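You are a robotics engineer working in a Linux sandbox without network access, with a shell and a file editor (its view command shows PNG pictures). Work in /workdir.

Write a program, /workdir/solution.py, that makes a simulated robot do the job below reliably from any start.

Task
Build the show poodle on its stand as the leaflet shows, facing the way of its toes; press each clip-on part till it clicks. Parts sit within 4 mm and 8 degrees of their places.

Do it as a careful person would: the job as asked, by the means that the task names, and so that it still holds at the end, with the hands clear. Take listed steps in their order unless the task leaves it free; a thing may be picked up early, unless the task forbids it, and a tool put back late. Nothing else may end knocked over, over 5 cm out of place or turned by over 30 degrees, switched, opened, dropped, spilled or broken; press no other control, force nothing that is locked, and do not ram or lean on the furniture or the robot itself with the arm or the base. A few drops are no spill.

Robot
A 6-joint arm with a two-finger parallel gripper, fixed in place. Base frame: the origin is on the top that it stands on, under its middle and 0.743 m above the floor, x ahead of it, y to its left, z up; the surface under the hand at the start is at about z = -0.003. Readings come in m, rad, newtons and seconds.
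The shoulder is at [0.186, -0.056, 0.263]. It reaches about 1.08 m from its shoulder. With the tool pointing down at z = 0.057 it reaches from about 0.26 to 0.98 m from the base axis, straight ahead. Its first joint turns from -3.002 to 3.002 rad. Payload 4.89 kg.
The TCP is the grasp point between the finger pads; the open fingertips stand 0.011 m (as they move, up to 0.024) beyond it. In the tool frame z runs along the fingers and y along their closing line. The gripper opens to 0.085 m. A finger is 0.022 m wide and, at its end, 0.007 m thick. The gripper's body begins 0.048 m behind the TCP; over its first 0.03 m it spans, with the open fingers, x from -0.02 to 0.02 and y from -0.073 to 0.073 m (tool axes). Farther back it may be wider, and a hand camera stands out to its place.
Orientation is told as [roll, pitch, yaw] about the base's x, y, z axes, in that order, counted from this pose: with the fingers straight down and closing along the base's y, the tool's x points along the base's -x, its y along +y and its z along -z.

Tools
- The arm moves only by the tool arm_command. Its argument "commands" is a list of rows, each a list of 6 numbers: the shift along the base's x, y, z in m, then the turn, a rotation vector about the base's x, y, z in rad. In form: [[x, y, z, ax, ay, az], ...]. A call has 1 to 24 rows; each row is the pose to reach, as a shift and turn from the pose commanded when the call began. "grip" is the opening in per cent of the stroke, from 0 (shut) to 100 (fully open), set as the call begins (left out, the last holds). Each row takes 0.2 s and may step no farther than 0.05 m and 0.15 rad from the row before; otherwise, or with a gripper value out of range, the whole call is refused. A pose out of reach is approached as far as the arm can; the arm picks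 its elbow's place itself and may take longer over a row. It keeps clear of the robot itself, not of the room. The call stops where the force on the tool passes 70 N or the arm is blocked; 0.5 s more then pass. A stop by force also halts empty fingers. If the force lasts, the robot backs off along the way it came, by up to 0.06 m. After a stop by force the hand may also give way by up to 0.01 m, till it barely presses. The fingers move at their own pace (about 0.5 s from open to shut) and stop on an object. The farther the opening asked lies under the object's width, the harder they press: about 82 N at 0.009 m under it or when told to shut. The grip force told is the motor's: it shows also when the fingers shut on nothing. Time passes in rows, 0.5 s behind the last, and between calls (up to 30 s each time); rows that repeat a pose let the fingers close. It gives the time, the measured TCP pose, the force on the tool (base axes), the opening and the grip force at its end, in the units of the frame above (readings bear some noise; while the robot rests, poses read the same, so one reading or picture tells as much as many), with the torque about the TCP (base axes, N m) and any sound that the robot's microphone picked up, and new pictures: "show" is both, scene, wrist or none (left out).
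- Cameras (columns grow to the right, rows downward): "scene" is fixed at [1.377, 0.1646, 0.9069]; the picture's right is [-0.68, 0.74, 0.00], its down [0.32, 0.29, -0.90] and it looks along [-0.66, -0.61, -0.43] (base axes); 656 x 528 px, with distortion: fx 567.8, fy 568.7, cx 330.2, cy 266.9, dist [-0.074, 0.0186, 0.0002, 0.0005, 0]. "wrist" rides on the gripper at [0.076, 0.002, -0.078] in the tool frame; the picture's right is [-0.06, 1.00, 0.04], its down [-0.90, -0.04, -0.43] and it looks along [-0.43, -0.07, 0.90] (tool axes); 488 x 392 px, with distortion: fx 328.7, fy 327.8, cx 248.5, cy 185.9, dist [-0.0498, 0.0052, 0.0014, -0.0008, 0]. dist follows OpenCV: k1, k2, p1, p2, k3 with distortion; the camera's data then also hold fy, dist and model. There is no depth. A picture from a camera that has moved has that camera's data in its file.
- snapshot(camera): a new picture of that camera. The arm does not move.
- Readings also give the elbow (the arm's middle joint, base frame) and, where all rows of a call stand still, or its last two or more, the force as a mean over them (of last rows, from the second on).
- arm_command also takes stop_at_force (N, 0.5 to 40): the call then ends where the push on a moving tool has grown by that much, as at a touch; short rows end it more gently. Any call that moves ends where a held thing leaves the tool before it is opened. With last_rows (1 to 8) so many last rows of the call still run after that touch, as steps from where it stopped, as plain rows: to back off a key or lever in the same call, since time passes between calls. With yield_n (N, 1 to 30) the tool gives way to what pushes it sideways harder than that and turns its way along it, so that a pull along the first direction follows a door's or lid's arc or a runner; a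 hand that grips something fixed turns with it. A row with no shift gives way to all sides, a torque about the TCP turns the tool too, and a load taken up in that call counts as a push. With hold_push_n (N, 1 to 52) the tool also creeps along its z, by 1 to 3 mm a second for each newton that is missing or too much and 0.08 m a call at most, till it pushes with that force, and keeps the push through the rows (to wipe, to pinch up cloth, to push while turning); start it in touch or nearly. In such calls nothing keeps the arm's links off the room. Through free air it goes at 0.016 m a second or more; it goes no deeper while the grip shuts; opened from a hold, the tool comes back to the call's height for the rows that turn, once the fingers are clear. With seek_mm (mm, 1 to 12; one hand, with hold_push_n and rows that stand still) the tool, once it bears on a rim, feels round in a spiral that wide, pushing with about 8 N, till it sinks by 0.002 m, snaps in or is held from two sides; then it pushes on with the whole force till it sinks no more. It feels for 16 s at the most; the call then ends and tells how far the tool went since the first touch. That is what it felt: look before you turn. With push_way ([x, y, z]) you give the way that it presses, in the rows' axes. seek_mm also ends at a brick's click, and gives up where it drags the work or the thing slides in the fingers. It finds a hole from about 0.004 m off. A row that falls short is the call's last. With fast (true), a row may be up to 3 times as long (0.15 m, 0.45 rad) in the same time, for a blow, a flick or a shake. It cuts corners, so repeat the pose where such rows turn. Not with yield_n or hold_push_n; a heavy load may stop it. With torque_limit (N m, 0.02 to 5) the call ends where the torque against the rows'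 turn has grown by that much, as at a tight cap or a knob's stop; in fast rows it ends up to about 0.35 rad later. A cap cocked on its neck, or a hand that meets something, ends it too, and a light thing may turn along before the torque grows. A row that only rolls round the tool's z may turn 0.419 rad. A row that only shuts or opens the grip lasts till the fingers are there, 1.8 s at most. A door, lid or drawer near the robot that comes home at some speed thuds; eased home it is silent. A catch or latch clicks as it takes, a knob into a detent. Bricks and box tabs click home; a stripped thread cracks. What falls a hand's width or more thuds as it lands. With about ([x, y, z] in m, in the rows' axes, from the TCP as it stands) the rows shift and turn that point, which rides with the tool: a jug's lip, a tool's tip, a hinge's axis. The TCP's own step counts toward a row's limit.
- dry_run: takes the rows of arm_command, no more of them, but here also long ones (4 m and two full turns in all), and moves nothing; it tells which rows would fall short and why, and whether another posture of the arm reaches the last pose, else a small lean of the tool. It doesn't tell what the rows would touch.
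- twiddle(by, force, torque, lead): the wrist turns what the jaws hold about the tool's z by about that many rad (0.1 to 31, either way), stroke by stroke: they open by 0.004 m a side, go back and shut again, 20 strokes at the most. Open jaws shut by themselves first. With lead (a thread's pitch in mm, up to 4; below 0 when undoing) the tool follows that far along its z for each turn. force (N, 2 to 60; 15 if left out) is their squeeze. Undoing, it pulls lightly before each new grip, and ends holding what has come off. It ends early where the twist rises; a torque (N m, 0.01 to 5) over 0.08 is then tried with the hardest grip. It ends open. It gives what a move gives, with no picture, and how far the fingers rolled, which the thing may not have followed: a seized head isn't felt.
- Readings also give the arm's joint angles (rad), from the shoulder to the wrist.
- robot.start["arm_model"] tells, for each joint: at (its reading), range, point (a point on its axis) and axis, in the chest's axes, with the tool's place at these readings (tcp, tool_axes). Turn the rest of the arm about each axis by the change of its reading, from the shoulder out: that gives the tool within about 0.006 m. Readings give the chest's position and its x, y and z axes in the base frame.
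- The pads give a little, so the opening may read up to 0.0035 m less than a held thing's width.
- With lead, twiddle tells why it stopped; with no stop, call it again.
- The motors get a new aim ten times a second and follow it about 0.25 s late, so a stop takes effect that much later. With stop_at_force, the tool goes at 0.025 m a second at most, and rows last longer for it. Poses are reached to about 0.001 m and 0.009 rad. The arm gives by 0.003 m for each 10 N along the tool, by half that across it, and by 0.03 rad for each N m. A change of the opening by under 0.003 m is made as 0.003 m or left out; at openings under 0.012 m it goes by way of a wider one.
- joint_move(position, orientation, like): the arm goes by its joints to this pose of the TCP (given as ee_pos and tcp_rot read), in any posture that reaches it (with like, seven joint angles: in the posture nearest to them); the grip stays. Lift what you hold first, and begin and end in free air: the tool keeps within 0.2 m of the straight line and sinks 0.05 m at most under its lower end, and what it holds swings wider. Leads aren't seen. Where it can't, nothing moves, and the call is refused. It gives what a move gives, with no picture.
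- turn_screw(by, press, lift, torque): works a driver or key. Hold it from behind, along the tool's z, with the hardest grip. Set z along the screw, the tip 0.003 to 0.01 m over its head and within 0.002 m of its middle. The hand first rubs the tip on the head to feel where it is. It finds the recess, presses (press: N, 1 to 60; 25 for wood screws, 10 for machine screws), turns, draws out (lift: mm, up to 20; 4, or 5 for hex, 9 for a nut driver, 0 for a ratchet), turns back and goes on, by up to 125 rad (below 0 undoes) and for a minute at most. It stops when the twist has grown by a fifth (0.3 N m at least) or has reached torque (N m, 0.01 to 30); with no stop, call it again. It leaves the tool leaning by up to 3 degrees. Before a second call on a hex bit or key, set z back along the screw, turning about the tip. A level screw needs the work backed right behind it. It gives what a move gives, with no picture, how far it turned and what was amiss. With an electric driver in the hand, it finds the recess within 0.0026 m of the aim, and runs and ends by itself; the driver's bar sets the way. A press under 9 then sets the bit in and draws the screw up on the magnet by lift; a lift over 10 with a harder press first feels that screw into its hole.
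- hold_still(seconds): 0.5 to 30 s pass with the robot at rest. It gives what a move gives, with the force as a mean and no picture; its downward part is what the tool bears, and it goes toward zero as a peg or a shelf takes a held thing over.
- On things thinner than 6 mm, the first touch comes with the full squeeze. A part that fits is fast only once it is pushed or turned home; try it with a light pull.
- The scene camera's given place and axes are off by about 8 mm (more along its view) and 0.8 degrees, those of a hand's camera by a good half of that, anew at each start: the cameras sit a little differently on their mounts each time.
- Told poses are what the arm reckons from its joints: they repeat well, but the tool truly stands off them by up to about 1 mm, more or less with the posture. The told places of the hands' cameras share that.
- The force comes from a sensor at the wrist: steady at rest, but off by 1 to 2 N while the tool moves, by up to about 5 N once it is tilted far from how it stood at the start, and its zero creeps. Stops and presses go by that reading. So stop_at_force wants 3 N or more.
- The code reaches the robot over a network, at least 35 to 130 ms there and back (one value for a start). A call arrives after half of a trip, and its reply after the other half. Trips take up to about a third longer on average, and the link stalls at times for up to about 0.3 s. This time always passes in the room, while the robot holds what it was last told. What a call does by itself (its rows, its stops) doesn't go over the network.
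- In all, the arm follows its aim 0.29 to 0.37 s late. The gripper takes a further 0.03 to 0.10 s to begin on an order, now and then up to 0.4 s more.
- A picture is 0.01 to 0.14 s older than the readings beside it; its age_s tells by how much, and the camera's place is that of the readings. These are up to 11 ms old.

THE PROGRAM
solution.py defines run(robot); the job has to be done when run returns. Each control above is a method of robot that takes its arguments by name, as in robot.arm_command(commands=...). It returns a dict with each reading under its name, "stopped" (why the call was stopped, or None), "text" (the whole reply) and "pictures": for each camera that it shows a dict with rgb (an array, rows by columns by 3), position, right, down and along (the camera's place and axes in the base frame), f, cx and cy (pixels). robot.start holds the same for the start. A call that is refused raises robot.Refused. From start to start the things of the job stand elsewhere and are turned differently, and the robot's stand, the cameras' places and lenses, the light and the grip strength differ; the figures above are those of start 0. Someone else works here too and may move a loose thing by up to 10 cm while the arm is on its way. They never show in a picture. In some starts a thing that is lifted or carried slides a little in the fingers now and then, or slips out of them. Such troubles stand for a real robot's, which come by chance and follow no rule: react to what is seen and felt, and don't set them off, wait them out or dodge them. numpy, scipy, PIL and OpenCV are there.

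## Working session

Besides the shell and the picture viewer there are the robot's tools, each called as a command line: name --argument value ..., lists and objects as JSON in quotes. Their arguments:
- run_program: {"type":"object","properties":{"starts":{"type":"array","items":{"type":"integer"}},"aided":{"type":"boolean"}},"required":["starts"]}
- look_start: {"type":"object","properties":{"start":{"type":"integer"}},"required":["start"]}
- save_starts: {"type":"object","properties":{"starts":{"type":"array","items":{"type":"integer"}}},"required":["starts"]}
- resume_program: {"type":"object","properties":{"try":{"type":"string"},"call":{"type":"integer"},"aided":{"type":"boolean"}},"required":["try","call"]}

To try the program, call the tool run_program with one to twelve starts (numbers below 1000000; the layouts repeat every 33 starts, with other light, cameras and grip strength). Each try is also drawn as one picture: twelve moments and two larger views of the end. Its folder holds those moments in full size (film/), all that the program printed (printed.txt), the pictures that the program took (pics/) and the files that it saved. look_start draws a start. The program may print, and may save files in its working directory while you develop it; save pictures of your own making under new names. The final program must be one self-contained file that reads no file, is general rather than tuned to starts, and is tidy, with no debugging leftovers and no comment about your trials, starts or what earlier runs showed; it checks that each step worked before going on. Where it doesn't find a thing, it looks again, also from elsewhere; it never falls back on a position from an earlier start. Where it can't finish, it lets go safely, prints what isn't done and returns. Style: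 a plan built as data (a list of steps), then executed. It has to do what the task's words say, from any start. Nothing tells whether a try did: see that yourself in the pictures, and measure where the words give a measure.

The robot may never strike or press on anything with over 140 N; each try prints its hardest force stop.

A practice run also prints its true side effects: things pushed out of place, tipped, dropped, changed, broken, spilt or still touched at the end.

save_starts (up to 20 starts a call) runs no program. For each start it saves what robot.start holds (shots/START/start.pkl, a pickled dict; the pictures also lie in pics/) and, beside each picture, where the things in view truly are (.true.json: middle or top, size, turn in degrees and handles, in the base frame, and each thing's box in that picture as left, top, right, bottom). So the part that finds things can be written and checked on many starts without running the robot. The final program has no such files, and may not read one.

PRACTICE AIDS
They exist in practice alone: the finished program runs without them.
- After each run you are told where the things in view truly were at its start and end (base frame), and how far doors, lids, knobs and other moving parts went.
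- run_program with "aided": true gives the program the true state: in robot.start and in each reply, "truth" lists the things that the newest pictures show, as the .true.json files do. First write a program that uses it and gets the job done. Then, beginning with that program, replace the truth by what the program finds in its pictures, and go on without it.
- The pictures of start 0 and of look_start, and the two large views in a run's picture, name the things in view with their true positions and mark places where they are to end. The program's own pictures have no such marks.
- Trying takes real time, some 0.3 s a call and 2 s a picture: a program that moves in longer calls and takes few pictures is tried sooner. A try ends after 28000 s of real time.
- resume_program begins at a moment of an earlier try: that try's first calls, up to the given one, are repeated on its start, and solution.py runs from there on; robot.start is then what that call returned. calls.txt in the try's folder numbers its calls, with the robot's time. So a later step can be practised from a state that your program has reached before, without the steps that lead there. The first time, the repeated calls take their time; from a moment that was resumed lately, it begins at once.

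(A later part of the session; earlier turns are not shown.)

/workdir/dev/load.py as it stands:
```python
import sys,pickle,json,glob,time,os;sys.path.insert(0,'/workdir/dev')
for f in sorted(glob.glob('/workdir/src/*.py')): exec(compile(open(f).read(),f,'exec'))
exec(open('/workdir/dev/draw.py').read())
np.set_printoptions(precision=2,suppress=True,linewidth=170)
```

```bash
cd /workdir && cat src/50_survey.py src/32_find.py
```

```text
# ------------------------------------------------------------------------------------ looking

class Lookout:
    """Keeps the room's account of things true, by looking with the hand camera."""

    HEIGHT = 0.36  # the TCP stays above this till the things on the bench are known

    def __init__(self, arm, room):
        self.arm, self.room = arm, room

    def from_above(self, target, offset):
        """A picture of the target from high up, as near to this offset from it as the arm gets."""
        for share in np.linspace(0, 0.8, 9):
            place = target + offset - self.arm.linkage.base * [1, 1, 0]
            sight = (share * (place - 0.55 * unit(place)) - offset) * [1, 1, 0] - (self.HEIGHT + 0.08) * EZ
            tool = self.arm.eye_pose(target, length(sight), bearing(sight), angle_between(sight, -EZ))
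            if self.arm.travel(tool.shifted(EZ * max(self.HEIGHT - tool.p[2], 0)), STROKE):
                return [self.arm.picture()]
        return []

    def overview(self):
        """Finds the mats; gives their middles and pictures of the bench from high up."""
        arm, scene = self.arm, Camera()
        views = [View(arm.robot.start["pictures"]["scene"], scene)]
        arm.follow(arm.linkage.sweep(arm.joints, arm.raised(arm.pose, self.HEIGHT + 0.04)), grip=100)
        ahead = bearing(arm.pose.p)
        for swivel in (0, 0.6, -0.6, 1.2, -1.2, 0):
            middles = spot_mats(views)
            if middles:
                views = self.tour(middles)
                middles = spot_mats(views)
                if middles:
                    return middles, views
            else:
                views += self.from_above(0.7 * heading(ahead + swivel), -0.3 * heading(ahead + swivel))
                views.append(View(arm.robot.snapshot(camera="scene")["pictures"]["scene"], scene))
        raise Trouble("the mats with the parts were not found")

    def tour(self, middles):
        near, far = middles
        middle, along = (near + far) / 2, unit(far - near)
        front = np.cross(EZ, along) * np.sign(np.cross(EZ, along) @ middle)
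        leaflet = middle - 0.22 * front
        stations = [(near, -0.2, 0.05), (near, -0.02, 0.22), (near, 0, -0.08), (near, 0.2, 0.03),
                    (leaflet - 0.06 * along, -0.06, 0.28), (leaflet, 0, 0.34), (leaflet + 0.06 * along, 0.06, 0.28),
                    (far, -0.2, 0.22), (far, -0.22, -0.02), (far, 0.03, -0.05), (far, 0.14, -0.28)]
        return [view for target, a, b in stations for view in self.from_above(target, a * along + b * front)]

    def survey(self, wanted):
        """Finds leaflet, stand, mats and the wanted parts, and calibrates the hand camera on them."""
        room = self.room
        middles, views = self.overview()
        balance_white(views, middles)
        room.leaflet = find_leaflet(views, room.bench)
        close = self.find_stand(views, (middles[0] + middles[1]) / 2)
        stand = room.built[0]
        room.bench, room.scale = stand.pose.p[2], stand.scale
        room.leaflet = find_leaflet(views, room.bench)
        for view in views + close:
            view.add_screen(room.leaflet)
        room.mats = [Mat(views, middle, room.bench) for middle in middles]
        self.find_parts(wanted, views + close, [Chart(mat.pose.p, 0.33, 2 * MM) for mat in room.mats])
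        sure = [thing for thing in room.loose if likeness(thing, best_views(views, thing.centre), room.things) > 0.85]
        adjust([stand] + sure, views + close, ties(0.01, (1e-3, 1e-3, 0.1)), room.loose, (2.5, 2), calibrate=True)
        room.bench, room.scale = stand.pose.p[2], stand.scale
        room.mats = [Mat(views, middle, room.bench) for middle in middles]
        self.note_pegs(views + close, stand.centre, np.inf)

    def find_stand(self, views, middle):
        """Measures the stand from near by, and which way its toes point; gives the new pictures."""
        for _, stand in candidates(STAND, 1.0, views, Chart(middle, 0.3, 2 * MM), self.room.bench)[:4]:
            stand.pose = Pose(stand.pose.p, turn(EZ * bearing(stand.pose.R[:, 0])))
            self.room.built = [stand]
            close = self.arm.look(stand.centre, 0.29, 5, (0.15, 0.45, 0.7), subject=stand)
            adjust([stand], close, LEVEL, reaches=(16, 12, 8, 5, 3), calibrate=True)
            stand = max(stand, stand.at(stand.pose @ Pose(R=turn(np.pi * EZ))), key=lambda guess: agreement(guess, close))
            adjust([stand], close + views, LEVEL, reaches=(4, 2.5, 2), calibrate=True)
            if agreement(stand, close) > 0.7:
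                self.room.built = [stand]
                return close
            self.arm.camera.correction = Pose()
        raise Trouble("the stand was not found")

    def find_parts(self, wanted, views, charts):
        """Adds to the loose parts those of the wanted kinds that the views show on the charts."""
        room, wanted = self.room, list(wanted)
        guesses = [guess for chart in charts for kind in set(wanted)
                   for guess in candidates(kind, room.scale, views, chart, room.floor(chart.points(0.0)), room.things,
                                           4 + 2 * wanted.count(kind))]
        for score, thing in sorted(guesses, key=lambda guess: -guess[0]):
            if score > 0.7 and thing.kind in wanted and not any(clash(thing, other) for other in room.things):
                wanted.remove(thing.kind)
                room.loose.append(thing)

    def note_pegs(self, views, near, radius):
        """Renews what is known of the mats' pegs round a place; an upright part may hide one."""
        room = self.room
        hidden = [thing.pose.p for thing in room.loose if thing.axis[2] > 0.98 and radius == np.inf]
        feet = np.vstack([mat.pegs(views, room.things) for mat in room.mats] + hidden)
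        room.pegs = np.vstack([room.pegs[length(room.pegs - near) > radius], feet[length(feet - near) <= radius]])

    def search(self, kind, places):
        """Looks at one place after another till a further part of this kind turns up."""
        room = self.room
        for place in places:
            before, place = len(room.loose), np.r_[place[:2], room.bench]
            views = self.arm.look(place, 0.33, 3, (0.2, 0.45, 0.7))
            if len(views) > 1:
                self.find_parts([kind], views, [Chart(place, 0.28, 2 * MM)])
            if len(room.loose) > before:
                return

    def find_missing(self, kind):
        """Looks round where parts have gone missing, and all over the bench if none of this kind is known."""
        room = self.room
        first, second = (mat.pose.p for mat in room.mats)
        near = first
        while room.missing:
            thing = room.missing.pop()
            near = thing.centre
            self.search(thing.kind, [near])
        if not any(thing.kind is kind for thing in room.loose):
            aside = 0.35 * np.cross(EZ, second - first)
            places = [first + share * (second - first) + side * aside for side in (0, 1, -1) for share in (0, 0.5, 1, -0.4, 1.4)]
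            self.search(kind, sorted(places, key=lambda place: length(place - near)))

    def measure(self, thing):
        """Measures a loose part from near by; gives the pictures, or None if it is no longer there."""
        room = self.room
        others, views = [other for other in room.things if other is not thing], []
        for count in (2, 1):
            views += self.arm.look(thing.centre, 0.14 + thing.kind.radius, count, known=views, subject=thing)
            chart = Chart(thing.centre, thing.kind.radius + 0.04, 1.5 * MM)
            kept = Thing(thing.kind, thing.pose, room.scale)
            adjust([kept], views, ties(4 * MM, 0.1), others, (8, 5, 3, 2))
            guesses = [(likeness(kept, views, others), kept)]
            guesses += candidates(thing.kind, room.scale, views, chart, room.floor(chart.points(0.0)), others, 2)
            guesses = sorted(((score + 0.02 * (guess.axis[2] > 0.9), guess) for score, guess in guesses
                              if not any(clash(guess, other) for other in others)), key=lambda guess: -guess[0])
            if not guesses:
                continue
            score, best = guesses[0]
            rivals = [other for other, guess in guesses if guess.axis @ best.axis < 0.8 and not thing.kind.reversible]
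            if score > max([0.8] + [other + 0.06 for other in rivals]):
                break
        if not guesses or guesses[0][0] < 0.6:
            room.loose.remove(thing)
            room.missing.append(thing)
            return None
        thing.pose, thing.scale = guesses[0][1].pose, room.scale
        if thing.kind.reversible and thing.axis[2] < 0:
            thing.nudge(np.zeros(3), np.pi * thing.pose.R[:, 0])
        self.note_pegs(views, thing.centre, thing.kind.radius + 0.025)
        return views

    def measure_load(self, view):
        """Finds how the held part sits in the fingers. Its range counts only along with a shift that shows."""
        arm, tool = self.arm, self.arm.pose
        thing, score = arm.held, 0
        for slide, pivot in [(0, 0), (5, 0), (10, 0), (0, 0.2), (0, -0.2), (5, 0.2), (5, -0.2), (15, 0)]:
            guess = arm.held
            guess.nudge(slide * MM * unit(tool.R[:, 1] * tool.R[2, 1] - EZ), pivot * tool.R[:, 1])
            adjust([guess], [view], ties(np.array([3, 0.3, 3]) * MM, (0.01, 0.04, 0.01), tool.R), reaches=(12, 8, 5, 3, 2))
            if agreement(guess, [view]) > score + 0.1:
                thing, score = guess, agreement(guess, [view])
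            if score > 0.7:
                break
        shift, sight = thing.centre - arm.held.centre, unit(thing.centre - view.pose.p)
        limit = 1.5 * length(np.cross(shift, sight))
        thing.nudge(sight * (np.clip(shift @ sight, -limit, limit) - shift @ sight))
        arm.load = thing.at(tool.inverse() @ thing.pose)

    def measure_model(self, views, others=()):
        """Follows small shifts of the stand; False if it is not where it was."""
        model = self.room.model()
        adjust([model], views, ties((3 * MM, 3 * MM, 0.01 * MM), (1e-5, 1e-5, 0.05)), others, (8, 5, 3, 2))
        if agreement(model, views, others) < 0.5:
            return False
        self.room.move_model(model.pose)
        return True

    def find_model(self):
        """Finds the stand again after it has been moved."""
        room, model = self.room, self.room.model()
        views = self.arm.look(model.centre, 0.36, 4, (0.3, 0.6, 0.85))
        guesses = [model] + [model.at(Pose(np.r_[stand.pose.p[:2], room.bench], turn(EZ * bearing(stand.pose.R[:, 0]))))
                             for _, stand in candidates(STAND, room.scale, views, Chart(model.pose.p, 0.3, 2 * MM), room.bench)]
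        for guess in guesses:
            adjust([guess], views, ties((0.01, 0.01, 0.01 * MM), (1e-5, 1e-5, 0.3)), reaches=(12, 8, 5, 3, 2))
        best = max(guesses, key=lambda guess: agreement(guess, views))
        if agreement(best, views) < 0.55:
            raise Lost("the stand was not found again")
        room.move_model(best.pose)

    def measure_seated(self, thing, lifts=(0,)):
        """The part as it is seen on the model, at its pose or lifted from it; None if it is not there."""
        others = [other for other in self.room.things if other is not thing]
        views, guesses = [], []
        for count in (2, 2):
            views += self.arm.look(thing.centre, 0.14 + thing.kind.radius, count, (0.6, 0.85, 1.1), views, thing)
            for lift in lifts if views else ():
                guess = thing.at(thing.pose.shifted(lift * EZ))
                adjust([guess], views, ties(4 * MM, (0.01, 0.01, 0.1)), others, (6, 4, 2.5, 2))
                guesses.append((likeness(guess, views, others), guess))
                if guesses[-1][0] > 0.7:
                    return guess
        score, guess = max(guesses, key=lambda entry: entry[0], default=(0, None))
        return guess if score > 0.5 else None


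def seen_values(views, points, image_of):
    """For each view, its image's values at these points; NaN where it does not see them."""
    pixels = [view.project(points) for view in views]
    return np.array([np.where(view.sees(at), sample(image_of(view), at), np.nan) for view, at in zip(views, pixels)])


def ranked(values, share):
    """The value that this share of the seeing views lie under; 0 where fewer than two see."""
    count = np.isfinite(values).sum(0)
    rank = (share * count).astype(int).clip(0, len(values) - 1)
    return np.where(count >= 2, np.take_along_axis(np.sort(values, 0), rank[None], 0)[0], 0)


def solidity(views, points):
    """How surely each point lies within something of the parts' warm colours."""
    return ranked(seen_values(views, points, lambda view: view.warm), 0.22)


def balance_white(views, middles):
    """Takes the bench round the mats as the camera's white."""
    ring = np.array([middle + reach * heading(angle) for middle in middles for reach in (0.2, 0.23)
                     for angle in np.arange(0, 6.28, 0.05)])
    colours = np.vstack([sample(view.rgb, view.project(ring))[view.sees(view.project(ring))] for view in views]) + 1
    colours = colours[colours.sum(1) > np.percentile(colours.sum(1), 35)]
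    views[0].camera.white = np.median(colours / colours.mean(1, keepdims=True), axis=0)
    for view in views:
        view.develop()


class Mat:
    """A felt mat with a raised rim."""

    FELT, RIM, RIM_WIDTH, PEG = 8.3 * MM, 12.5 * MM, 5 * MM, 12 * MM

    def __init__(self, views, middle, bench):
        chart = Chart(middle, 0.28, 1.5 * MM)
        cold = seen_values(views, chart.points(bench + self.RIM), lambda view: -view.warmth)
        felt = cv2.morphologyEx((ranked(cold, 0.5) > 0.075).astype(np.uint8), cv2.MORPH_OPEN, chart.disc(4 * MM))
        labels, count = ndimage.label(felt)
        sizes = ndimage.sum(length(chart.xy - middle[:2]) < 0.15, labels, np.arange(1, count + 1))
        if not count or sizes.max() * chart.cell ** 2 < 0.015:
            raise Trouble("a mat is not where it seemed to be")
        centre, sides, angle = cv2.minAreaRect(chart.xy[labels == 1 + sizes.argmax()].astype(np.float32))
        self.pose = Pose([*centre, bench], turn(EZ * np.radians(angle)))
        self.half = np.array(sides) / 2

    def beyond(self, points):
        """How far the points lie outside the felt."""
        return (np.abs(self.pose.inverse()(points)[..., :2]) - self.half).max(-1)

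    @cached_property
    def rim(self):
        points = Chart(self.pose.p, 0.25, 2 * MM).points(self.pose.p[2] + self.RIM)
        points = points[np.abs(self.beyond(points) - self.RIM_WIDTH / 2) <= self.RIM_WIDTH / 2]
        return np.vstack([points, points[::2] - 5 * MM * EZ])

    def pegs(self, views, things):
        """The feet of the small wooden pegs that stand on the felt."""
        chart = Chart(self.pose.p, 0.21, 1.2 * MM)
        points = chart.points(self.pose.p[2] + self.FELT + self.PEG / 2)
        warmth = seen_values(views, points, lambda view: np.where(view.uncovered(things, 2), view.warmth, np.float32("nan")))
        inside = (self.beyond(points) < -7 * MM) & (np.isfinite(warmth).sum(0) >= 2)
        if not inside.any():
            return np.zeros((0, 3))
        warmth = ranked(warmth, 0.22)
        score = np.where(inside, warmth - 0.35 * np.median(warmth[inside]), -1)
        return np.reshape([points[cell] - self.PEG / 2 * EZ for cell in chart.peaks(score, 6 * MM, 0, 60)], (-1, 3))


def find_leaflet(views, bench):
    """The leaflet on its easel, as a wedge, from the print that matches between pictures."""
    sift, points = cv2.SIFT_create(contrastThreshold=0.02), []
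    marks = [sift.detectAndCompute(cv2.normalize(view.planes[..., 0], None, 0, 255, cv2.NORM_MINMAX, cv2.CV_8U), view.clear)
             for view in views]
    for (one, (keys, codes)), (two, (other_keys, other_codes)) in itertools.combinations(zip(views, marks), 2):
        base = two.pose.p - one.pose.p
        if not 0.06 < length(base) < 0.35 or min(len(keys), len(other_keys)) < 10:
            continue
        for best, second in cv2.BFMatcher().knnMatch(codes, other_codes, k=2):
            if best.distance < 0.75 * second.distance:
                rays = np.c_[one.rays(keys[best.queryIdx].pt), -two.rays(other_keys[best.trainIdx].pt)]
                depths = np.linalg.lstsq(rays, base, rcond=None)[0]
                if length(rays @ depths - base) < 4 * MM and 0.1 < depths.min() and depths.max() < 0.8:
                    points.append(one.pose.p + depths[0] * rays[:, 0])
    points = np.array([point for point in points if 0.015 < point[2] - bench < 0.4])
    random, members = np.random.default_rng(0), []
    for _ in range(600 if len(points) > 30 else 0):
        a, b, c = points[random.choice(len(points), 3, replace=False)]
        normal = unit(np.cross(b - a, c - a))
        close = points[(np.abs((points - a) @ normal) < 4 * MM) & (points[:, 2] > bench + 0.04)]
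        if 0.1 < abs(normal[2]) < 0.8 and len(close) > len(members):
            members = close
    if len(members) < 30:
        raise Trouble("the leaflet was not found")
    middle = members.mean(0)
    normal = np.linalg.svd(members - middle, full_matrices=False)[2][2]
    normal *= np.sign(normal[2])
    along = unit(np.cross(EZ, normal))
    up = np.cross(normal, along)
    spread = np.sort((members - middle) @ along)[[2, -3]]
    half = max(215 + max(404 - np.ptp(spread) / MM, 0) / 2, np.ptp(spread) / MM / 2 + 10)
    foot = middle + along * spread.mean() - up * (middle[2] - bench) / up[2]
    top = 310 * np.array([length(up[:2]), up[2]])
    section = np.vstack([np.linspace((-5, 0), top - (5, 0), 12), np.linspace((top[0] + 40, 0), top + (8, 0), 12)])
    wedge = Piece([(x, y, z) for x in np.linspace(-half, half, 16) for y, z in section], "steel")
    return Thing(Kind("leaflet", [wedge]), Pose(foot, np.c_[along, np.cross(EZ, along), EZ]))


def rest_poses(kind, scale):
    """The kind's ways of lying on the level z = 0, each as a list of things turned about z."""
    for lean in kind.leans:
        count = 1 if kind.jaws is None and lean % 180 == 0 else 24 if kind.radius < 0.06 else 48
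        things = []
        for yaw in np.arange(count) * 2 * np.pi / count:
            thing = Thing(kind, Pose(R=turn(yaw * EZ) @ turn(np.radians(lean) * EX)), scale)
            thing.nudge(-np.r_[thing.centre[:2], thing.world(kind.points)[:, 2].min()])
            things.append(thing)
        yield things


def footprint(thing, chart):
    """A filter that answers to the thing's coloured outline, seen from above."""
    half = int((thing.kind.radius * thing.scale + 0.01) / chart.cell)
    mask = np.zeros((2 * half + 1,) * 2, np.uint8)
    for piece in thing.pieces:
        if piece.colour not in ("steel", "plate"):
            corners = cv2.convexHull(((thing.world(piece.points)[:, :2] / chart.cell + half) * 16).astype(np.int32))
            cv2.fillConvexPoly(mask, corners, int(piece.colour != "bore" or piece.radius < 6 * MM), shift=4)
    around = cv2.dilate(mask, chart.disc(7 * MM)) - cv2.dilate(mask, chart.disc(2 * MM))
    return (mask / mask.sum() - 0.7 * around / around.sum()).astype(np.float32)


def colour_match(thing, views, others):
    """How well the colours just inside the outline suit the thing (0 to 1)."""
    colours = []
    for view in views:
        points, normals, names = outline(thing, view, others)
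        chosen = (names != "bore") & (names != "plate")
        colours.append(sample(view.planes, view.project(thing.world(points[chosen])) - 2 * normals[chosen]))
    light, warm, yellow = np.vstack(colours).T
    if len(light) < 12:
        return 0.0
    warmth, hue = warm / (light + 10), np.median(yellow) / max(np.median(warm), 1)
    ramp = {"pink": (0.45, 0.2), "yellow": (0.05, 0.27), "red": (0.0, -0.2), "plate": (0.45, 0.2)}[thing.kind.colour]
    suits = np.clip((hue - ramp[0]) / (ramp[1] - ramp[0]), 0, 1)
    return np.mean(warmth > 0.05) * (0.6 + 0.4 * suits)


def likeness(thing, views, others=()):
    views = [view for view in views if thing.shows_in(view)]
    return agreement(thing, views, others) * colour_match(thing, views, others) if views else 0.0


def best_views(views, point, count=4):
    seeing = [view for view in views if view.sees(view.project(point[None]))[0]]
    return sorted(seeing, key=lambda view: length(view.pose.p - point))[:count]


def candidates(kind, scale, views, chart, floor, others=(), tries=5):
    """Fitted guesses of where things of this kind lie on the chart, as (likeness, thing)."""
    found = []
    for things in rest_poses(kind, scale):
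        main = next(piece for piece in kind.pieces if piece.colour != "plate")
        solid = solidity(views, chart.points(floor + things[0].world(main.centre)[2])).astype(np.float32)
        scores = np.array([cv2.filter2D(solid, -1, footprint(thing, chart), borderType=cv2.BORDER_CONSTANT) for thing in things])
        for cell in chart.peaks(scores.max(0), 0.008, 0.4, tries):
            best = scores[(slice(None), *cell)].argmax()
            for index in {best, (best + len(things) // 2) % len(things)}:
                thing = things[index].at(things[index].pose.shifted(chart.points(floor)[cell]))
                near = best_views(views, thing.centre)
                if len(near) >= 2:
                    reach = max(6 * MM * near[0].focal[0] / length(near[0].pose.p - thing.centre), 4)
                    adjust([thing], near, ties(4 * MM, 0.1), others, (reach, 0.7 * reach, 2.5, 2))
                    found.append((likeness(thing, near, others), thing))
    return sorted(found, key=lambda pair: -pair[0])


def clash(a, b):
    """Whether two things claim the same room."""
    if length(a.centre - b.centre) > a.kind.radius + b.kind.radius:
        return False
    return max(a.contains(b.cloud, 1 * MM).mean(), b.contains(a.cloud, 1 * MM).mean()) > 0.15
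```

```bash
cd /workdir && cat src/20_vision.py src/30_mats.py; cat dev/build.sh dev/debug.py dev/hooks.py
```

```text
# ------------------------------------------------------------------------- pictures, outlines

class Camera:
    """What is learnt about a camera: how it truly sits against its told place, and its white."""

    def __init__(self):
        self.correction = Pose()
        self.white = np.ones(3)


class View:
    """An undistorted picture with its camera's place; `screens` are things that block the sight."""

    def __init__(self, picture, camera):
        self.camera, self.screens = camera, []
        axes = np.array([picture["right"], picture["down"], picture["along"]], float).T
        self.told = Pose(picture["position"], Rotation.from_matrix(axes).as_matrix())
        self.focal = np.array([picture["f"], picture.get("fy", picture["f"])], float)
        self.middle = np.array([picture["cx"], picture["cy"]], float)
        matrix = np.array([[self.focal[0], 0, self.middle[0]], [0, self.focal[1], self.middle[1]], [0, 0, 1]])
        raw = np.ascontiguousarray(picture["rgb"])
        self.size = np.array(raw.shape[1::-1])
        maps = cv2.initUndistortRectifyMap(matrix, np.array(picture.get("dist", np.zeros(5)), float), None, matrix,
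                                           raw.shape[1::-1], cv2.CV_32FC1)
        self.rgb = cv2.remap(raw.astype(np.float32), *maps, cv2.INTER_CUBIC, borderMode=cv2.BORDER_REPLICATE).clip(0)
        self.clear = np.ones(raw.shape[:2], np.uint8)
        self.develop()

    def develop(self):
        """Splits the picture into brightness, warmth and yellow-against-pink."""
        red, green, blue = np.moveaxis(self.rgb / self.camera.white, 2, 0)
        planes = np.dstack([(red + green + blue) / 3, red - (green + blue) / 2, green - 0.3 * red - 0.7 * blue])
        self.planes = cv2.GaussianBlur(planes.astype(np.float32), (0, 0), 0.6)
        self.warmth = self.planes[..., 1] / (self.planes[..., 0] + 10)
        self.warm = np.clip((self.warmth - 0.05) / 0.06, 0, 1)

    @property
    def pose(self):
        return self.told @ self.camera.correction

    def project(self, points):
        local = self.pose.inverse()(points)
        return local[..., :2] / np.maximum(local[..., 2:], 0.005) * self.focal + self.middle

    def rays(self, pixels):
        flat = (np.asarray(pixels, float) - self.middle) / self.focal
        return unit(np.concatenate([flat, np.ones_like(flat[..., :1])], -1) @ self.pose.R.T)

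    def on_level(self, pixels, height):
        rays, origin = self.rays(pixels), self.pose.p
        return origin + rays * (height - origin[2]) / np.minimum(rays[..., 2:], -1e-3)

    def uncovered(self, things, margin=0):
        """1 where none of the things covers the picture."""
        mask = np.ones(self.rgb.shape[:2], np.uint8)
        for thing in things:
            for patch in patches(thing, self):
                cv2.fillConvexPoly(mask, patch.corners.round().astype(np.int32), 0)
        return cv2.erode(mask, None, iterations=margin)

    def add_screen(self, thing):
        self.screens.append(thing)
        self.clear = self.clear & self.uncovered([thing])

    def sees(self, pixels):
        return self.holds(pixels) & (sample(self.clear, pixels) > 0)

    def holds(self, pixels, margin=4):
        return np.all((pixels >= margin) & (pixels < self.size - margin), -1)


def sample(image, pixels):
    """The image's values at these places, which may have any array shape."""
    flat = np.asarray(pixels, np.float32).reshape(-1, 2)
    rows = len(flat) // 1024 + 1
    padded = np.zeros((rows * 1024, 2), np.float32)
    padded[:len(flat)] = flat.clip(-1e4, 1e4)
    values = cv2.remap(image, padded.reshape(rows, 1024, 2), None, cv2.INTER_LINEAR, borderMode=cv2.BORDER_REPLICATE)
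    return values.reshape(rows * 1024, -1)[:len(flat)].reshape(np.shape(pixels)[:-1] + image.shape[2:])


class Patch:
    """The convex patch that one piece of a thing covers in a view."""

    def __init__(self, thing, piece, view):
        self.thing, self.piece = thing, piece
        self.eye = thing.local(view.pose.p)
        pixels = view.project(thing.world(piece.points))
        order = cv2.convexHull(pixels.astype(np.float32), returnPoints=False).ravel()
        self.corners, self.points = pixels[order], piece.points[order]
        self.sides = np.roll(self.corners, -1, 0) - self.corners
        self.normals = unit(self.sides[:, ::-1] * [1, -1])
        self.low, self.high = self.corners.min(0), self.corners.max(0)

    def distance(self, pixels):
        return (pixels @ self.normals.T - (self.normals * self.corners).sum(1)).max(-1)

    def border(self, spacing):
        """Evenly spaced points of the border, in the thing's frame, and their outward normals."""
        ends = np.cumsum(length(self.sides))
        count = int(np.clip(ends[-1] / spacing, 6, 240))
        along = (np.arange(count) + 0.5) * ends[-1] / count
        side = np.searchsorted(ends, along)
        rest = ((ends[side] - along) / np.maximum(length(self.sides)[side], 1e-9))[:, None]
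        return rest * self.points[side] + (1 - rest) * np.roll(self.points, -1, 0)[side], self.normals[side]

    def stands_before(self, points):
        planes = self.piece.planes
        front = planes[planes[:, :3] @ self.eye + planes[:, 3] > 0]
        return (self.thing.local(points) @ front[:, :3].T + front[:, 3]).max(-1, initial=-1) < -0.3 * MM


def patches(thing, view):
    return [Patch(thing, piece, view) for piece in thing.pieces if piece.facing is None]


def outline(thing, view, others=(), spacing=2.5):
    """The thing's edges that this view can show: points in its frame, normals and colours."""
    eye = thing.local(view.pose.p)
    own = patches(thing, view)
    mouths = [Patch(thing, piece, view) for piece in thing.pieces
              if piece.facing is not None and piece.facing @ unit(eye - piece.centre) > 0.4]
    shown = [patch for patch in own + mouths if patch.piece.colour != "steel"]
    borders = [patch.border(spacing) for patch in shown]
    points, normals = (np.vstack(column) for column in zip(*borders))
    source = np.repeat(np.arange(len(shown)), [len(border[0]) for border in borders])
    colours = np.array([patch.piece.colour for patch in shown])[source]
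    world = thing.world(points)
    pixels = view.project(world)
    beside = pixels + normals
    keep = view.holds(pixels) & ((world - view.pose.p) @ view.pose.R[:, 2] > 0.03)
    near = [other for other in others if other is not thing and other.overlaps(thing, view.pose.p)]
    for patch in own + [patch for other in near + view.screens for patch in patches(other, view)]:
        margin = 0.0 if patch.thing is thing else 2.0
        tested = keep & np.all((beside > patch.low - margin) & (beside < patch.high + margin), 1)
        if patch in shown:
            tested &= source != shown.index(patch)
        tested[tested] = patch.distance(beside[tested]) < margin
        if tested.any():
            keep[tested] = (colours[tested] != patch.piece.colour) & ~patch.stands_before(world[tested])
    return points[keep], normals[keep], colours[keep]


Edges = namedtuple("Edges", "points normals pixels weights offsets")


def find_edges(thing, view, reach, others=()):
    """Looks for the picture's edge within `reach` pixels across each point of the outline."""
    points, normals, colours = outline(thing, view, others)
    pixels = view.project(thing.world(points))
    steps = np.arange(-np.ceil(reach) - 2, np.ceil(reach) + 2.1, 0.5)
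    across = pixels[:, None] + steps[:, None] * normals[:, None]
    along = normals[:, None, ::-1] * [1, -1]
    profile = sum(sample(view.planes, across + k * along) for k in (-1, 0, 1)) / 3
    level = ndimage.gaussian_filter1d(profile[..., 0], 4, axis=1, mode="nearest") + 25
    fall = -2 * ndimage.gaussian_filter1d(profile, 1.4, axis=1, order=1, mode="nearest")
    light, warm, yellow = np.moveaxis(fall, 2, 0)
    coloured = np.sqrt(np.maximum(warm, -0.4 * warm) ** 2 + (0.6 * yellow) ** 2 + (0.14 * light) ** 2)
    kind = colours[:, None]
    strength = np.select([kind == "bore", kind == "plate"], [-0.2 * light - 0.2 * warm, -0.2 * light], coloured).clip(0)
    peak = np.zeros(strength.shape, bool)
    peak[:, 1:-1] = (strength[:, 1:-1] > strength[:, :-2]) & (strength[:, 1:-1] >= strength[:, 2:])
    contrast = strength / level
    merit = peak * (np.abs(steps) <= reach) * contrast / (contrast + 0.06) * np.exp(-0.7 * (steps / reach) ** 2)
    rows, best = np.arange(len(points)), merit.argmax(1).clip(1, len(steps) - 2)
    before, at, after = (strength[rows, best + k] for k in (-1, 0, 1))
    offsets = steps[best] + (0.25 * (before - after) / np.minimum(before - 2 * at + after, -1e-6)).clip(-0.5, 0.5)
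    weights = np.clip((contrast[rows, best] - 0.008) / 0.022, 0, 1) * (merit[rows, best] > 0)
    return Edges(points, normals, pixels + offsets[:, None] * normals, weights, offsets)


def agreement(thing, views, others=()):
    """The share of the thing's outline that lies on edges of the pictures."""
    found = [find_edges(thing, view, 2.5, others) for view in views]
    hits = sum((edges.weights * np.exp(-(edges.offsets / 1.6) ** 4)).sum() for edges in found)
    return hits / max(sum(len(edges.weights) for edges in found), 12)


def adjust(things, views, stiffness, others=(), reaches=(6, 4, 2.5, 2), calibrate=False):
    """Moves the things till their outlines lie on the pictures' edges.

    `stiffness` holds rows that tie each thing's shift and turn to where it was (1 / spread).
    With `calibrate` the things' common size and the camera's mounting are fitted as well.
    """
    camera = views[0].camera
    count = 6 * len(things)
    origins = [(thing.centre, thing.pose.R) for thing in things]
    for reach in reaches:
        found = [(k, view, find_edges(thing, view, reach, [*things, *others]))
                 for k, thing in enumerate(things) for view in views if thing.shows_in(view)]
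        for _ in range(3):
            normal, pull = np.zeros((count + 7, count + 7)), np.zeros(count + 7)
            for k, view, edges in found:
                columns = np.r_[6 * k:6 * k + 6, count:count + 7]
                slopes, errors = edge_errors(things[k], view, edges)
                weights = edges.weights / (1 + (errors / (0.3 * reach)) ** 2)
                normal[np.ix_(columns, columns)] += slopes.T @ (weights[:, None] * slopes)
                pull[columns] -= slopes.T @ (weights * errors)
            for k, (thing, (centre, R)) in enumerate(zip(things, origins)):
                own = slice(6 * k, 6 * k + 6)
                normal[own, own] += stiffness.T @ stiffness
                pull[own] -= stiffness.T @ stiffness @ np.r_[thing.centre - centre, rotvec_of(thing.pose.R @ R.T)]
            shared = np.r_[10, [200] * 3, [100] * 3] ** 2.0
            normal[count:, count:] += np.diag(shared)
            pull[count:] -= shared * np.r_[things[0].scale - 1, camera.correction.p, rotvec_of(camera.correction.R)]
            size = count + 7 if calibrate else count
            step = np.linalg.solve(normal[:size, :size], pull[:size])
            for k, thing in enumerate(things):
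                thing.nudge(step[6 * k:6 * k + 3], step[6 * k + 3:6 * k + 6], step[count] if calibrate else 0)
            if calibrate:
                camera.correction = camera.correction @ Pose(step[-6:-3], turn(step[-3:]))


def edge_errors(thing, view, edges):
    """Pixel errors across the edges, and their slopes by the thing's pose, size and the mounting."""
    pose, world = view.pose, thing.world(edges.points)
    local = pose.inverse()(world)
    scaled = edges.normals * view.focal / local[:, 2:]
    in_camera = np.c_[scaled, -(scaled * local[:, :2]).sum(1) / local[:, 2]]
    slope, arm = in_camera @ pose.R.T, world - thing.centre
    slopes = np.c_[slope, np.cross(arm, slope), (slope * arm).sum(1) / thing.scale, -in_camera, -np.cross(local, in_camera)]
    return slopes, ((view.project(world) - edges.pixels) * edges.normals).sum(1)


def ties(shift, tilt, axes=np.eye(3)):
    """Stiffness rows for these spreads of shift (m) and turn (rad) along the columns of `axes`."""
    spreads = np.r_[np.broadcast_to(shift, 3), np.broadcast_to(tilt, 3)]
    return np.kron(np.eye(2), axes.T) / spreads[:, None]


LOOSE = ties(0.01, 0.3)
LEVEL = ties(0.01, (1e-5, 1e-5, 0.3))


# --------------------------------------------------------------------------- finding things

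class Chart:
    """A square, level grid of cells round a centre."""

    def __init__(self, centre, radius, cell):
        self.cell = cell
        line = np.arange(-radius, radius, cell)
        self.xy = np.dstack(np.meshgrid(line + centre[0], line + centre[1]))

    def points(self, height):
        return np.dstack([self.xy, np.broadcast_to(height, self.xy.shape[:2])])

    def disc(self, radius):
        size = 2 * int(round(radius / self.cell)) + 1
        return cv2.getStructuringElement(cv2.MORPH_ELLIPSE, (size, size))

    def mean(self, values, kernel):
        return cv2.filter2D(values.astype(np.float32), -1, kernel / kernel.sum(), borderType=cv2.BORDER_CONSTANT)

    def peaks(self, score, apart, floor, count):
        """The highest local maxima, as (row, column)."""
        top = ndimage.maximum_filter(score, 2 * int(apart / self.cell) + 1)
        cells = np.argwhere((score == top) & (score > floor))
        return sorted(map(tuple, cells), key=lambda cell: -score[cell])[:count]


def spot_mats(views):
    """The rough middles of the two green mats, or None."""
    chart = Chart((0, 0), 1.3, 0.01)
    points = chart.points(0.0)
    score = np.zeros(points.shape[:2], np.float32)
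    inner, ring = chart.disc(0.12), chart.disc(0.24) - np.pad(chart.disc(0.19), 5)
    for view in views:
        pixels = view.project(points)
        seen = view.holds(pixels)
        colour = np.log(sample(cv2.GaussianBlur(view.rgb, (0, 0), 1), pixels) + 8)
        light = colour.mean(2)
        near = seen & (length(chart.xy) < 0.9)
        if near.sum() < 500:
            continue
        colour -= np.median(colour[near & (light >= np.percentile(light[near], 85))], axis=0)
        red, green, blue = np.moveaxis(colour, 2, 0)
        felt = seen & (green - red > 0.11) & (green - blue > -0.04) & (green < -0.15) & (blue > red)
        bench = seen & (colour.mean(2) > -0.4) & ~felt
        merit = (chart.mean(felt, inner) - chart.mean(felt, ring)) * np.minimum(chart.mean(bench, ring) / 0.35, 1)
        score = np.maximum(score, cv2.GaussianBlur(merit, (0, 0), 3))
    score[(length(chart.xy) < 0.25) | (length(chart.xy) > 1.05)] = 0
    pairs = [pair for pair in itertools.combinations(chart.peaks(score, 0.15, 0.2, 5), 2)
             if 0.45 < length(chart.xy[pair[0]] - chart.xy[pair[1]]) < 0.8]
    if not pairs:
        return None
    return sorted((points[cell] for cell in max(pairs, key=lambda pair: score[pair[0]] * score[pair[1]])), key=length)


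#!/bin/bash
# usage: build.sh final | build.sh [LAST] [RUN STEP]
cd /workdir
if [ "$1" = final ]; then cat src/*.py > solution.py; exit; fi
R=None; [ -n "$2" ] && R="('$2',$3)" && python3 -c "import pickle;print('resume call',pickle.load(open('runs/$2/state$3.pkl','rb'))['n'])"
(cat src/*.py; echo; echo "LAST=${1:-18}; RESUME=$R"; echo 'HOOKS=r"""'; cat dev/hooks.py; echo '"""'; cat dev/debug.py) > solution.py
python3 -c "import solution"


# ======== development wrapper (not part of the final program) ========
import pickle, time, sys, traceback, os
np.set_printoptions(precision=1, suppress=True, linewidth=200)
cv2.setNumThreads(1)
class Spy:
    def __init__(s, robot, start=None, n=0):
        s.r, s.start, s.Refused, s.n, s.truth, s.pics, s.t = robot, start or robot.start, robot.Refused, n, robot.start.get('truth') or [], [], 0
        s.f = open('trace.txt', 'w')
    def log(s, *a): print(*a, file=s.f, flush=True)
    def __getattr__(s, name):
        def call(**k):
            r = getattr(s.r, name)(**k); s.n += 1
            if r.get('truth'): s.truth = r['truth']
            if name == 'snapshot':
                a = getattr(B[0], 'arm', None) if B else None
                s.pics.append(dict(n=s.n, cam=k['camera'], pic=r['pictures'][k['camera']], truth=r.get('truth'), reading={x: y for x, y in (a.reading if a else s.start).items() if x != 'pictures'}, who=[f.name for f in traceback.extract_stack()[-7:-1]]))
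                s.log(f'  #{s.n} pic', s.pics[-1]['who'][-2])
            elif name == 'dry_run':
                if 'would fall short' in r: s.log(f'  #{s.n} dry', r['text'][:130])
            else:
                s.t = r['t']
                extra = {x: y for x, y in r.items() if x not in ('text', 't', 'ee_pos', 'tcp_rot', 'contact_force', 'torque', 'finger_gap', 'grasp_force', 'joint angles', 'elbow', 'chest position', 'chest axes', 'truth', 'pictures') and not x.startswith(('joints allow', 'stopped in', 'mean force')) and y is not None}
                if 'changed by as much' in str(extra.get('stopped')): extra['stopped'] = extra['stopped'][11:17] + 'force'
                s.log(f'  #{s.n} t{r["t"]:.0f}', len(k.get('commands', [])), np.array(k['commands'][-1][:3]) * 1e3 if 'commands' in k else name, {x: round(y, 1) if isinstance(y, float) else y for x, y in k.items() if x != 'commands'} or '', '->', np.array(r['ee_pos']) * 1e3, 'F', r['contact_force'], 'gap %.1f/%.0f' % (r['finger_gap'] * 1e3, r['grasp_force']), extra or '')
            return r
        return call
B = []; FITS = []
def dump(t): return (t.kind.name, t.pose.p, t.pose.R, t.scale)
def terr(t):
    c = [u for u in B[0].arm.robot.truth if t.kind.name in u['name']]
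    if not c: return ''
    u = min(c, key=lambda u: length(t.centre - u['centre']))
    return f'err {(t.centre - u["centre"]) * 1e3} truetilt {u["tilt"]}'
def tilt(t): return np.degrees(angle_between(t.axis, EZ))
def note(tag, t):
    a = B[0].arm; FITS.append((a.robot.n, tag, dump(t), [dump(o) for o in a.room.things if o is not t], a.camera.correction.p, a.camera.correction.R))
def wrap(cls, name, before=None, after=None):
    if not hasattr(cls, name): return
    f = getattr(cls, name)
    def g(self, *a, **k):
        c = before(self, *a, **k) if before else None
        r = f(self, *a, **k)
        if after: after(self, c, r, *a, **k)
        return r
    setattr(cls, name, g)
def L(*a): B[0].arm.robot.log(*a)
exec(HOOKS)
def save_state(b, k):
    r = b.room
    pickle.dump(dict(n=b.arm.robot.n, start={x: y for x, y in b.arm.robot.start.items()}, bench=r.bench, scale=r.scale, pegs=r.pegs, mats=[(m.pose.p, m.pose.R, m.half) for m in r.mats], leaf=(r.leaflet.kind.points, r.leaflet.pose.p, r.leaflet.pose.R),
                     built=[dump(t) for t in r.built], loose=[dump(t) for t in r.loose], cam=(b.arm.camera.correction.p, b.arm.camera.correction.R, b.arm.camera.white), mount=(b.arm.mount.p, b.arm.mount.R), reading={x: y for x, y in b.arm.reading.items() if x != 'pictures'}), open(f'state{k}.pkl', 'wb'))
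KINDS = {k.name: k for k in list(globals().values()) if isinstance(k, Kind)}
def undump(d): return Thing(KINDS[d[0]], Pose(d[1], turn(rotvec_of(d[2]))), d[3])
def load_state(b, s):
    r = b.room; r.bench, r.scale, r.pegs = s['bench'], s['scale'], s['pegs'] if RESUME[0] > '013' else s['pegs'][:80:8] - [.002, 0, .006]
    for p, R, h in s['mats']:
        m = Mat.__new__(Mat); m.pose, m.half = Pose(p, R), h; r.mats.append(m)
    r.leaflet = Thing(Kind('leaflet', [Piece(s['leaf'][0] / MM, 'steel')]), Pose(*s['leaf'][1:]))
    r.built, r.loose = [undump(d) for d in s['built']], [undump(d) for d in s['loose']]
    b.arm.camera.correction, b.arm.camera.white = Pose(*s['cam'][:2]), s['cam'][2]
real_run = run
def run(robot):
    s = pickle.load(open(f'/workdir/runs/{RESUME[0]}/state{RESUME[1]}.pkl', 'rb')) if RESUME else None
    spy = Spy(robot, {**s['start'], **{x: y for x, y in s['reading'].items()}} if s else None, s['n'] if s else 0)
    wrap(Builder, '__init__', lambda self, r: B.append(self))
    first = RESUME[1] if RESUME else 0
    all_steps = list(PLAN); PLAN[:] = PLAN[first:LAST]
    _sv = Lookout.survey
    Lookout.survey = (lambda self, w: load_state(B[0], s)) if s else (lambda self, w: _sv(self, [x.kind for x in all_steps]))
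    def pre(self, step):
        k = all_steps.index(step); save_state(self, k); L(f'STEP {k} {step.kind.name} call {spy.n} t {spy.t:.0f} cpu {time.process_time():.0f}')
    wrap(Builder, 'carry_out', pre)
    try:
        real_run(spy)
    except Exception:
        L(traceback.format_exc()); print(traceback.format_exc()[-500:])
    finally:
        try: save_state(B[0], 'end'); epilogue(B[0])
        except Exception: L(traceback.format_exc())
        L(f'END call {spy.n} t {spy.t:.0f} cpu {time.process_time():.0f}')
        pickle.dump((spy.pics, FITS), open('log.pkl', 'wb'))
def _survey(self, c, r, w):
    a = self.arm; st = self.room.built[0]
    L('SURVEY scale %.4f bench %.1f' % (self.room.scale, self.room.bench * 1e3), 'corr', a.camera.correction.p * 1e3, np.degrees(rotvec_of(a.camera.correction.R)).round(2).tolist(), len(self.room.loose), 'parts', len(self.room.pegs), 'pegs')
    for t in self.room.things: L('   s', t.kind.name, t.centre * 1e3, 'tilt %.0f' % tilt(t), terr(t)); note('survey', t)
wrap(Lookout, 'survey', None, _survey)
def _measure(self, c, r, t):
    L(' measure', t.kind.name, t.centre * 1e3, 'moved', (t.centre - c) * 1e3, 'tilt %.0f' % tilt(t), terr(t), 'like %.2f views %d' % (likeness(t, r, self.room.things), len(r)) if r else 'GONE'); note('measure', t)
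wrap(Lookout, 'measure', lambda self, t: t.centre, _measure)
def _load(self, c, r, v, *a, **k):
    t = self.arm.load
    L(' load d', (t.centre - c.centre) * 1e3, 'base d', (t.pose.p - c.pose.p) * 1e3, 'rot', np.degrees(rotvec_of(t.pose.R @ c.pose.R.T)), 'slant %.1f' % np.degrees(angle_between(t.axis, -EZ)), 'agree %.2f' % agreement(self.arm.held, [v]), terr(self.arm.held)); note('load', self.arm.held)
wrap(Lookout, 'measure_load', lambda self, v, *a, **k: self.arm.load.at(self.arm.load.pose), _load)
def _model(self, c, r, v, o=()):
    t = self.room.built[0]
    L(' model d', (t.pose.p - c.p) * 1e3, 'yaw %.2f' % np.degrees(rotvec_of(t.pose.R @ c.R.T))[2], 'agree %.2f' % agreement(self.room.model(), v, o), r, terr(t)); note('model', t)
wrap(Lookout, 'measure_model', lambda self, *a: self.room.built[0].pose, _model)
def _seated(self, c, r, t, *a):
    L(' seated', t.kind.name, *(('d', (r.pose.p - t.pose.p) * 1e3, 'rot', np.degrees(rotvec_of(r.pose.R @ t.pose.R.T)), terr(r)) if r else ('NOT SEEN',))); note('seated', r or t)
wrap(Lookout, 'measure_seated', None, _seated)
wrap(Builder, 'close_on', lambda self, t, g, goal: L(' grasp w%.1f o%.1f m%.1f tilt%.0f slant%.0f' % (g.width * 1e3, g.opening * 1e3, g.merit, np.degrees(angle_between(g.tool.R[:, 2], -EZ)), np.degrees(angle_between(g.tool.R[:, 2], -t.axis))), g.direct), lambda self, c, r, *a: L('  gap %.1f/%.0f' % (self.arm.gap * 1e3, self.arm.reading['grasp_force']), r))
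_g = grasps
def grasps(t, arm, *a):
    t0 = time.process_time(); r = _g(t, arm, *a)
    if len(r) < 10: L(' GRASPS', len(r))
    return r
for _n in ('set_down', 'fit', 'let_go', 'recover', 'thread', 'press_on'): wrap(Builder, _n, lambda self, *a, _n=_n, **k: L(' ' + _n))
wrap(Lookout, 'search', lambda self, *a: L(' SEARCH', a[0].name, a[1][0] * 1e3, len(a[1])))
wrap(Builder, 'tool_for', None, lambda self, c, r, s: L(' home', r.p * 1e3))
_ti = Trouble.__init__
def _tr(self, *a): Exception.__init__(self, *a); L(' TROUBLE', *a)
Trouble.__init__ = _tr
def epilogue(b):
    st = b.room.built[0]
    if b.arm.load: return
    V = b.arm.look(st.world([0, 0, .15]), .3, 4, (.9, 1.2))
    for t in b.room.built:
        u = t.at(t.pose); adjust([u], V, ties(.005, .05), [o for o in b.room.things if o is not t], (6, 4, 2.5, 2)); note('final', u)
        L('   f', t.kind.name, st.local(u.pose.p) * 1e3, 'd', (u.centre - t.centre) * 1e3, 'tilt %.1f' % tilt(u), 'agree %.2f' % agreement(u, V, [o for o in b.room.things if o is not t]), terr(t))
```

```bash
cd /workdir; ls runs; cat dev/show.py dev/brief.py dev/ed.py; ls runs/013_start0 | head -30
```

```text
004_start0
005_start0
006_start0
007_start2
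007_start25
007_start28
007_start4
007_start7
007_start9
008_start0
009_start0
009_start1
010_start0
011_start0
012_start0
013_start0
# usage: show.py RUN out.png  spec...   spec: N (call number: whole picture with all outlines) or Nc (crop on the thing fitted after it)
exec(open('/workdir/dev/load.py').read())
KINDS={k.name:k for k in list(globals().values()) if isinstance(k,Kind)}
def undump(d): return Thing(KINDS[d[0]],Pose(d[1],d[2]),d[3])
def getrun(run):
    pics,fits=pickle.load(open(f'/workdir/runs/{run}/log.pkl','rb')); s=pickle.load(open(f'/workdir/runs/{run}/state0.pkl','rb')) if os.path.exists(f'/workdir/runs/{run}/state0.pkl') else pickle.load(open(sorted(glob.glob(f'/workdir/runs/{run}/state*.pkl'))[0],'rb'))
    cam=Camera(); cam.correction,cam.white=Pose(*s['cam'][:2]),s['cam'][2]
    V={}
    for p in pics:
        if p['cam']!='wrist': continue
        v=View(p['pic'],cam); r=p['reading']; v.tool=Pose(r['ee_pos'],Rotation.from_euler('xyz',r['tcp_rot']).as_matrix()@TOOL_DOWN); v.add_screen(fingers(v.tool,min(r['finger_gap'],STROKE))); v.truth=p['truth']; v.who=p['who']; v.n=p['n']; V[p['n']]=v
    return V,fits
class Fake:
    Refused=Exception
    def __init__(s,start): s.start=start
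    def snapshot(s,**k): return s.start
    def dry_run(s,**k): return {}
def getstate(run,k):
    s=pickle.load(open(f'/workdir/runs/{run}/state{k}.pkl','rb')); b=Builder(Fake(s['start'])); b.arm.reading=s['reading']; b.arm.mount=Pose(*s['mount'])
    r = b.room; r.bench, r.scale, r.pegs = s['bench'], s['scale'], s['pegs']
    for p, R, h in s['mats']:
        m = Mat.__new__(Mat); m.pose, m.half = Pose(p, R), h; r.mats.append(m)
    r.leaflet = Thing(Kind('leaflet', [Piece(s['leaf'][0] / MM, 'steel')]), Pose(*s['leaf'][1:]))
    r.built, r.loose = [undump(d) for d in s['built']], [undump(d) for d in s['loose']]
    b.arm.camera.correction, b.arm.camera.white = Pose(*s['cam'][:2]), s['cam'][2]
    return b
def whole(v,things,pegs=(),k=1.5):
    im=cv2.resize((255*(v.rgb.clip(0,255)/255)**.8)[...,::-1].astype(np.uint8),None,fx=k,fy=k,interpolation=cv2.INTER_CUBIC)
    f=lambda p:tuple(int(round(x*16)) for x in (p+.5)*k-.5)
    for t in things:
        if t.shows_in(v):
            for p in v.project(t.world(outline(t,v,things,4)[0])): cv2.circle(im,f(p),10,(255,60,0),-1,16,4)
    if len(pegs):
        P=v.project(pegs)
        for p in P[v.holds(P)]: cv2.circle(im,f(p),10,(0,0,255),-1,16,4)
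    cv2.putText(im,str(v.n),(3,14),0,.5,(0,255,255)); return im
if __name__=='__main__':
    V,fits=getrun(sys.argv[1]); ims=[]
    for a in sys.argv[3:]:
        n=int(a.rstrip('cr')); f=next((f for f in fits if f[0]>=n and f[1]!='survey'),fits[-1]); t=undump(f[2]); o=[undump(d) for d in f[3]]
        ims.append(crop(t,V[n],o,label=f'{n} {f[1]} {t.kind.name}') if a[-1]=='c' else whole(V[n],[] if a[-1]=='r' else [t]+o))
    cols=4 if ims[0].shape[1]==320 else 2
    h=max(i.shape[0] for i in ims);w=max(i.shape[1] for i in ims);cols=min(cols,len(ims));M=np.zeros((h*-(-len(ims)//cols),w*cols,3),np.uint8)
    for j,i in enumerate(ims): M[j//cols*h:j//cols*h+i.shape[0],j%cols*w:j%cols*w+i.shape[1]]=i
    cv2.imwrite(sys.argv[2],M)
def holding(run,k,n):
    "builder in the state of step k, holding the load measured at call n"
    pics,fits=pickle.load(open(f'/workdir/runs/{run}/log.pkl','rb')); b=getstate(run,k); arm=b.arm
    f=[f for f in fits if f[1]=='load' and f[0]>=n][0]; arm.reading=[p for p in pics if p['n']==f[0]][0]['reading']
    t=undump(f[2]); arm.load=t.at(arm.pose.inverse()@t.pose); b.room.loose=[undump(d) for d in f[3]][len(b.room.built):]
    return b
# usage: brief.py RUN FIRST LAST [all]: trace of these steps; calls only during contact
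import sys,re
run,a,b=sys.argv[1],int(sys.argv[2]),int(sys.argv[3]); mode=sys.argv[4] if len(sys.argv)>4 else ''
on=False;c=False
for l in open(f'/workdir/runs/{run}/trace.txt'):
    l=l.rstrip()
    if l.startswith('STEP'): on=a<=int(l.split()[1])<=b
    if not on or l.startswith('   f ') and b<18: continue
    if l.startswith((' fit',' press_on')): c=1
    if l.startswith((' let_go',' set_down',' measure')): c=False
    if l.startswith('  #'):
        if c and 'stop_at' in l: c=2
        if mode!='all' and not (c==2 and mode!='none') and 'heard' not in l and 'stopped' not in l: continue
    elif mode!='all' and l.startswith((' let_go',' thread')): continue
    l=re.sub(r'base d \[.*?\] ','',l); l=re.sub(r' +',' ',l).replace('[ ','[').replace("'stop_at_force'",'saf')
    print(l[:int(sys.argv[5]) if len(sys.argv)>5 else 170])
def sub(path, old, new):
    path='/workdir/'+path
    s=open(path).read(); assert s.count(old)==1,(path,old,s.count(old)); open(path,'w').write(s.replace(old,new))
def between(path, first, last, new):
    "replace from `first` up to (not including) `last`"
    path='/workdir/'+path
    s=open(path).read(); assert s.count(first)==1,(path,first,s.count(first)); a=s.index(first); b=s.index(last,a+1) if last else len(s); open(path,'w').write(s[:a]+new+s[b:])
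calls.txt
film
film.png
log.pkl
pics
printed.txt
solution.py
state14.pkl
stateend.pkl
trace.txt
```

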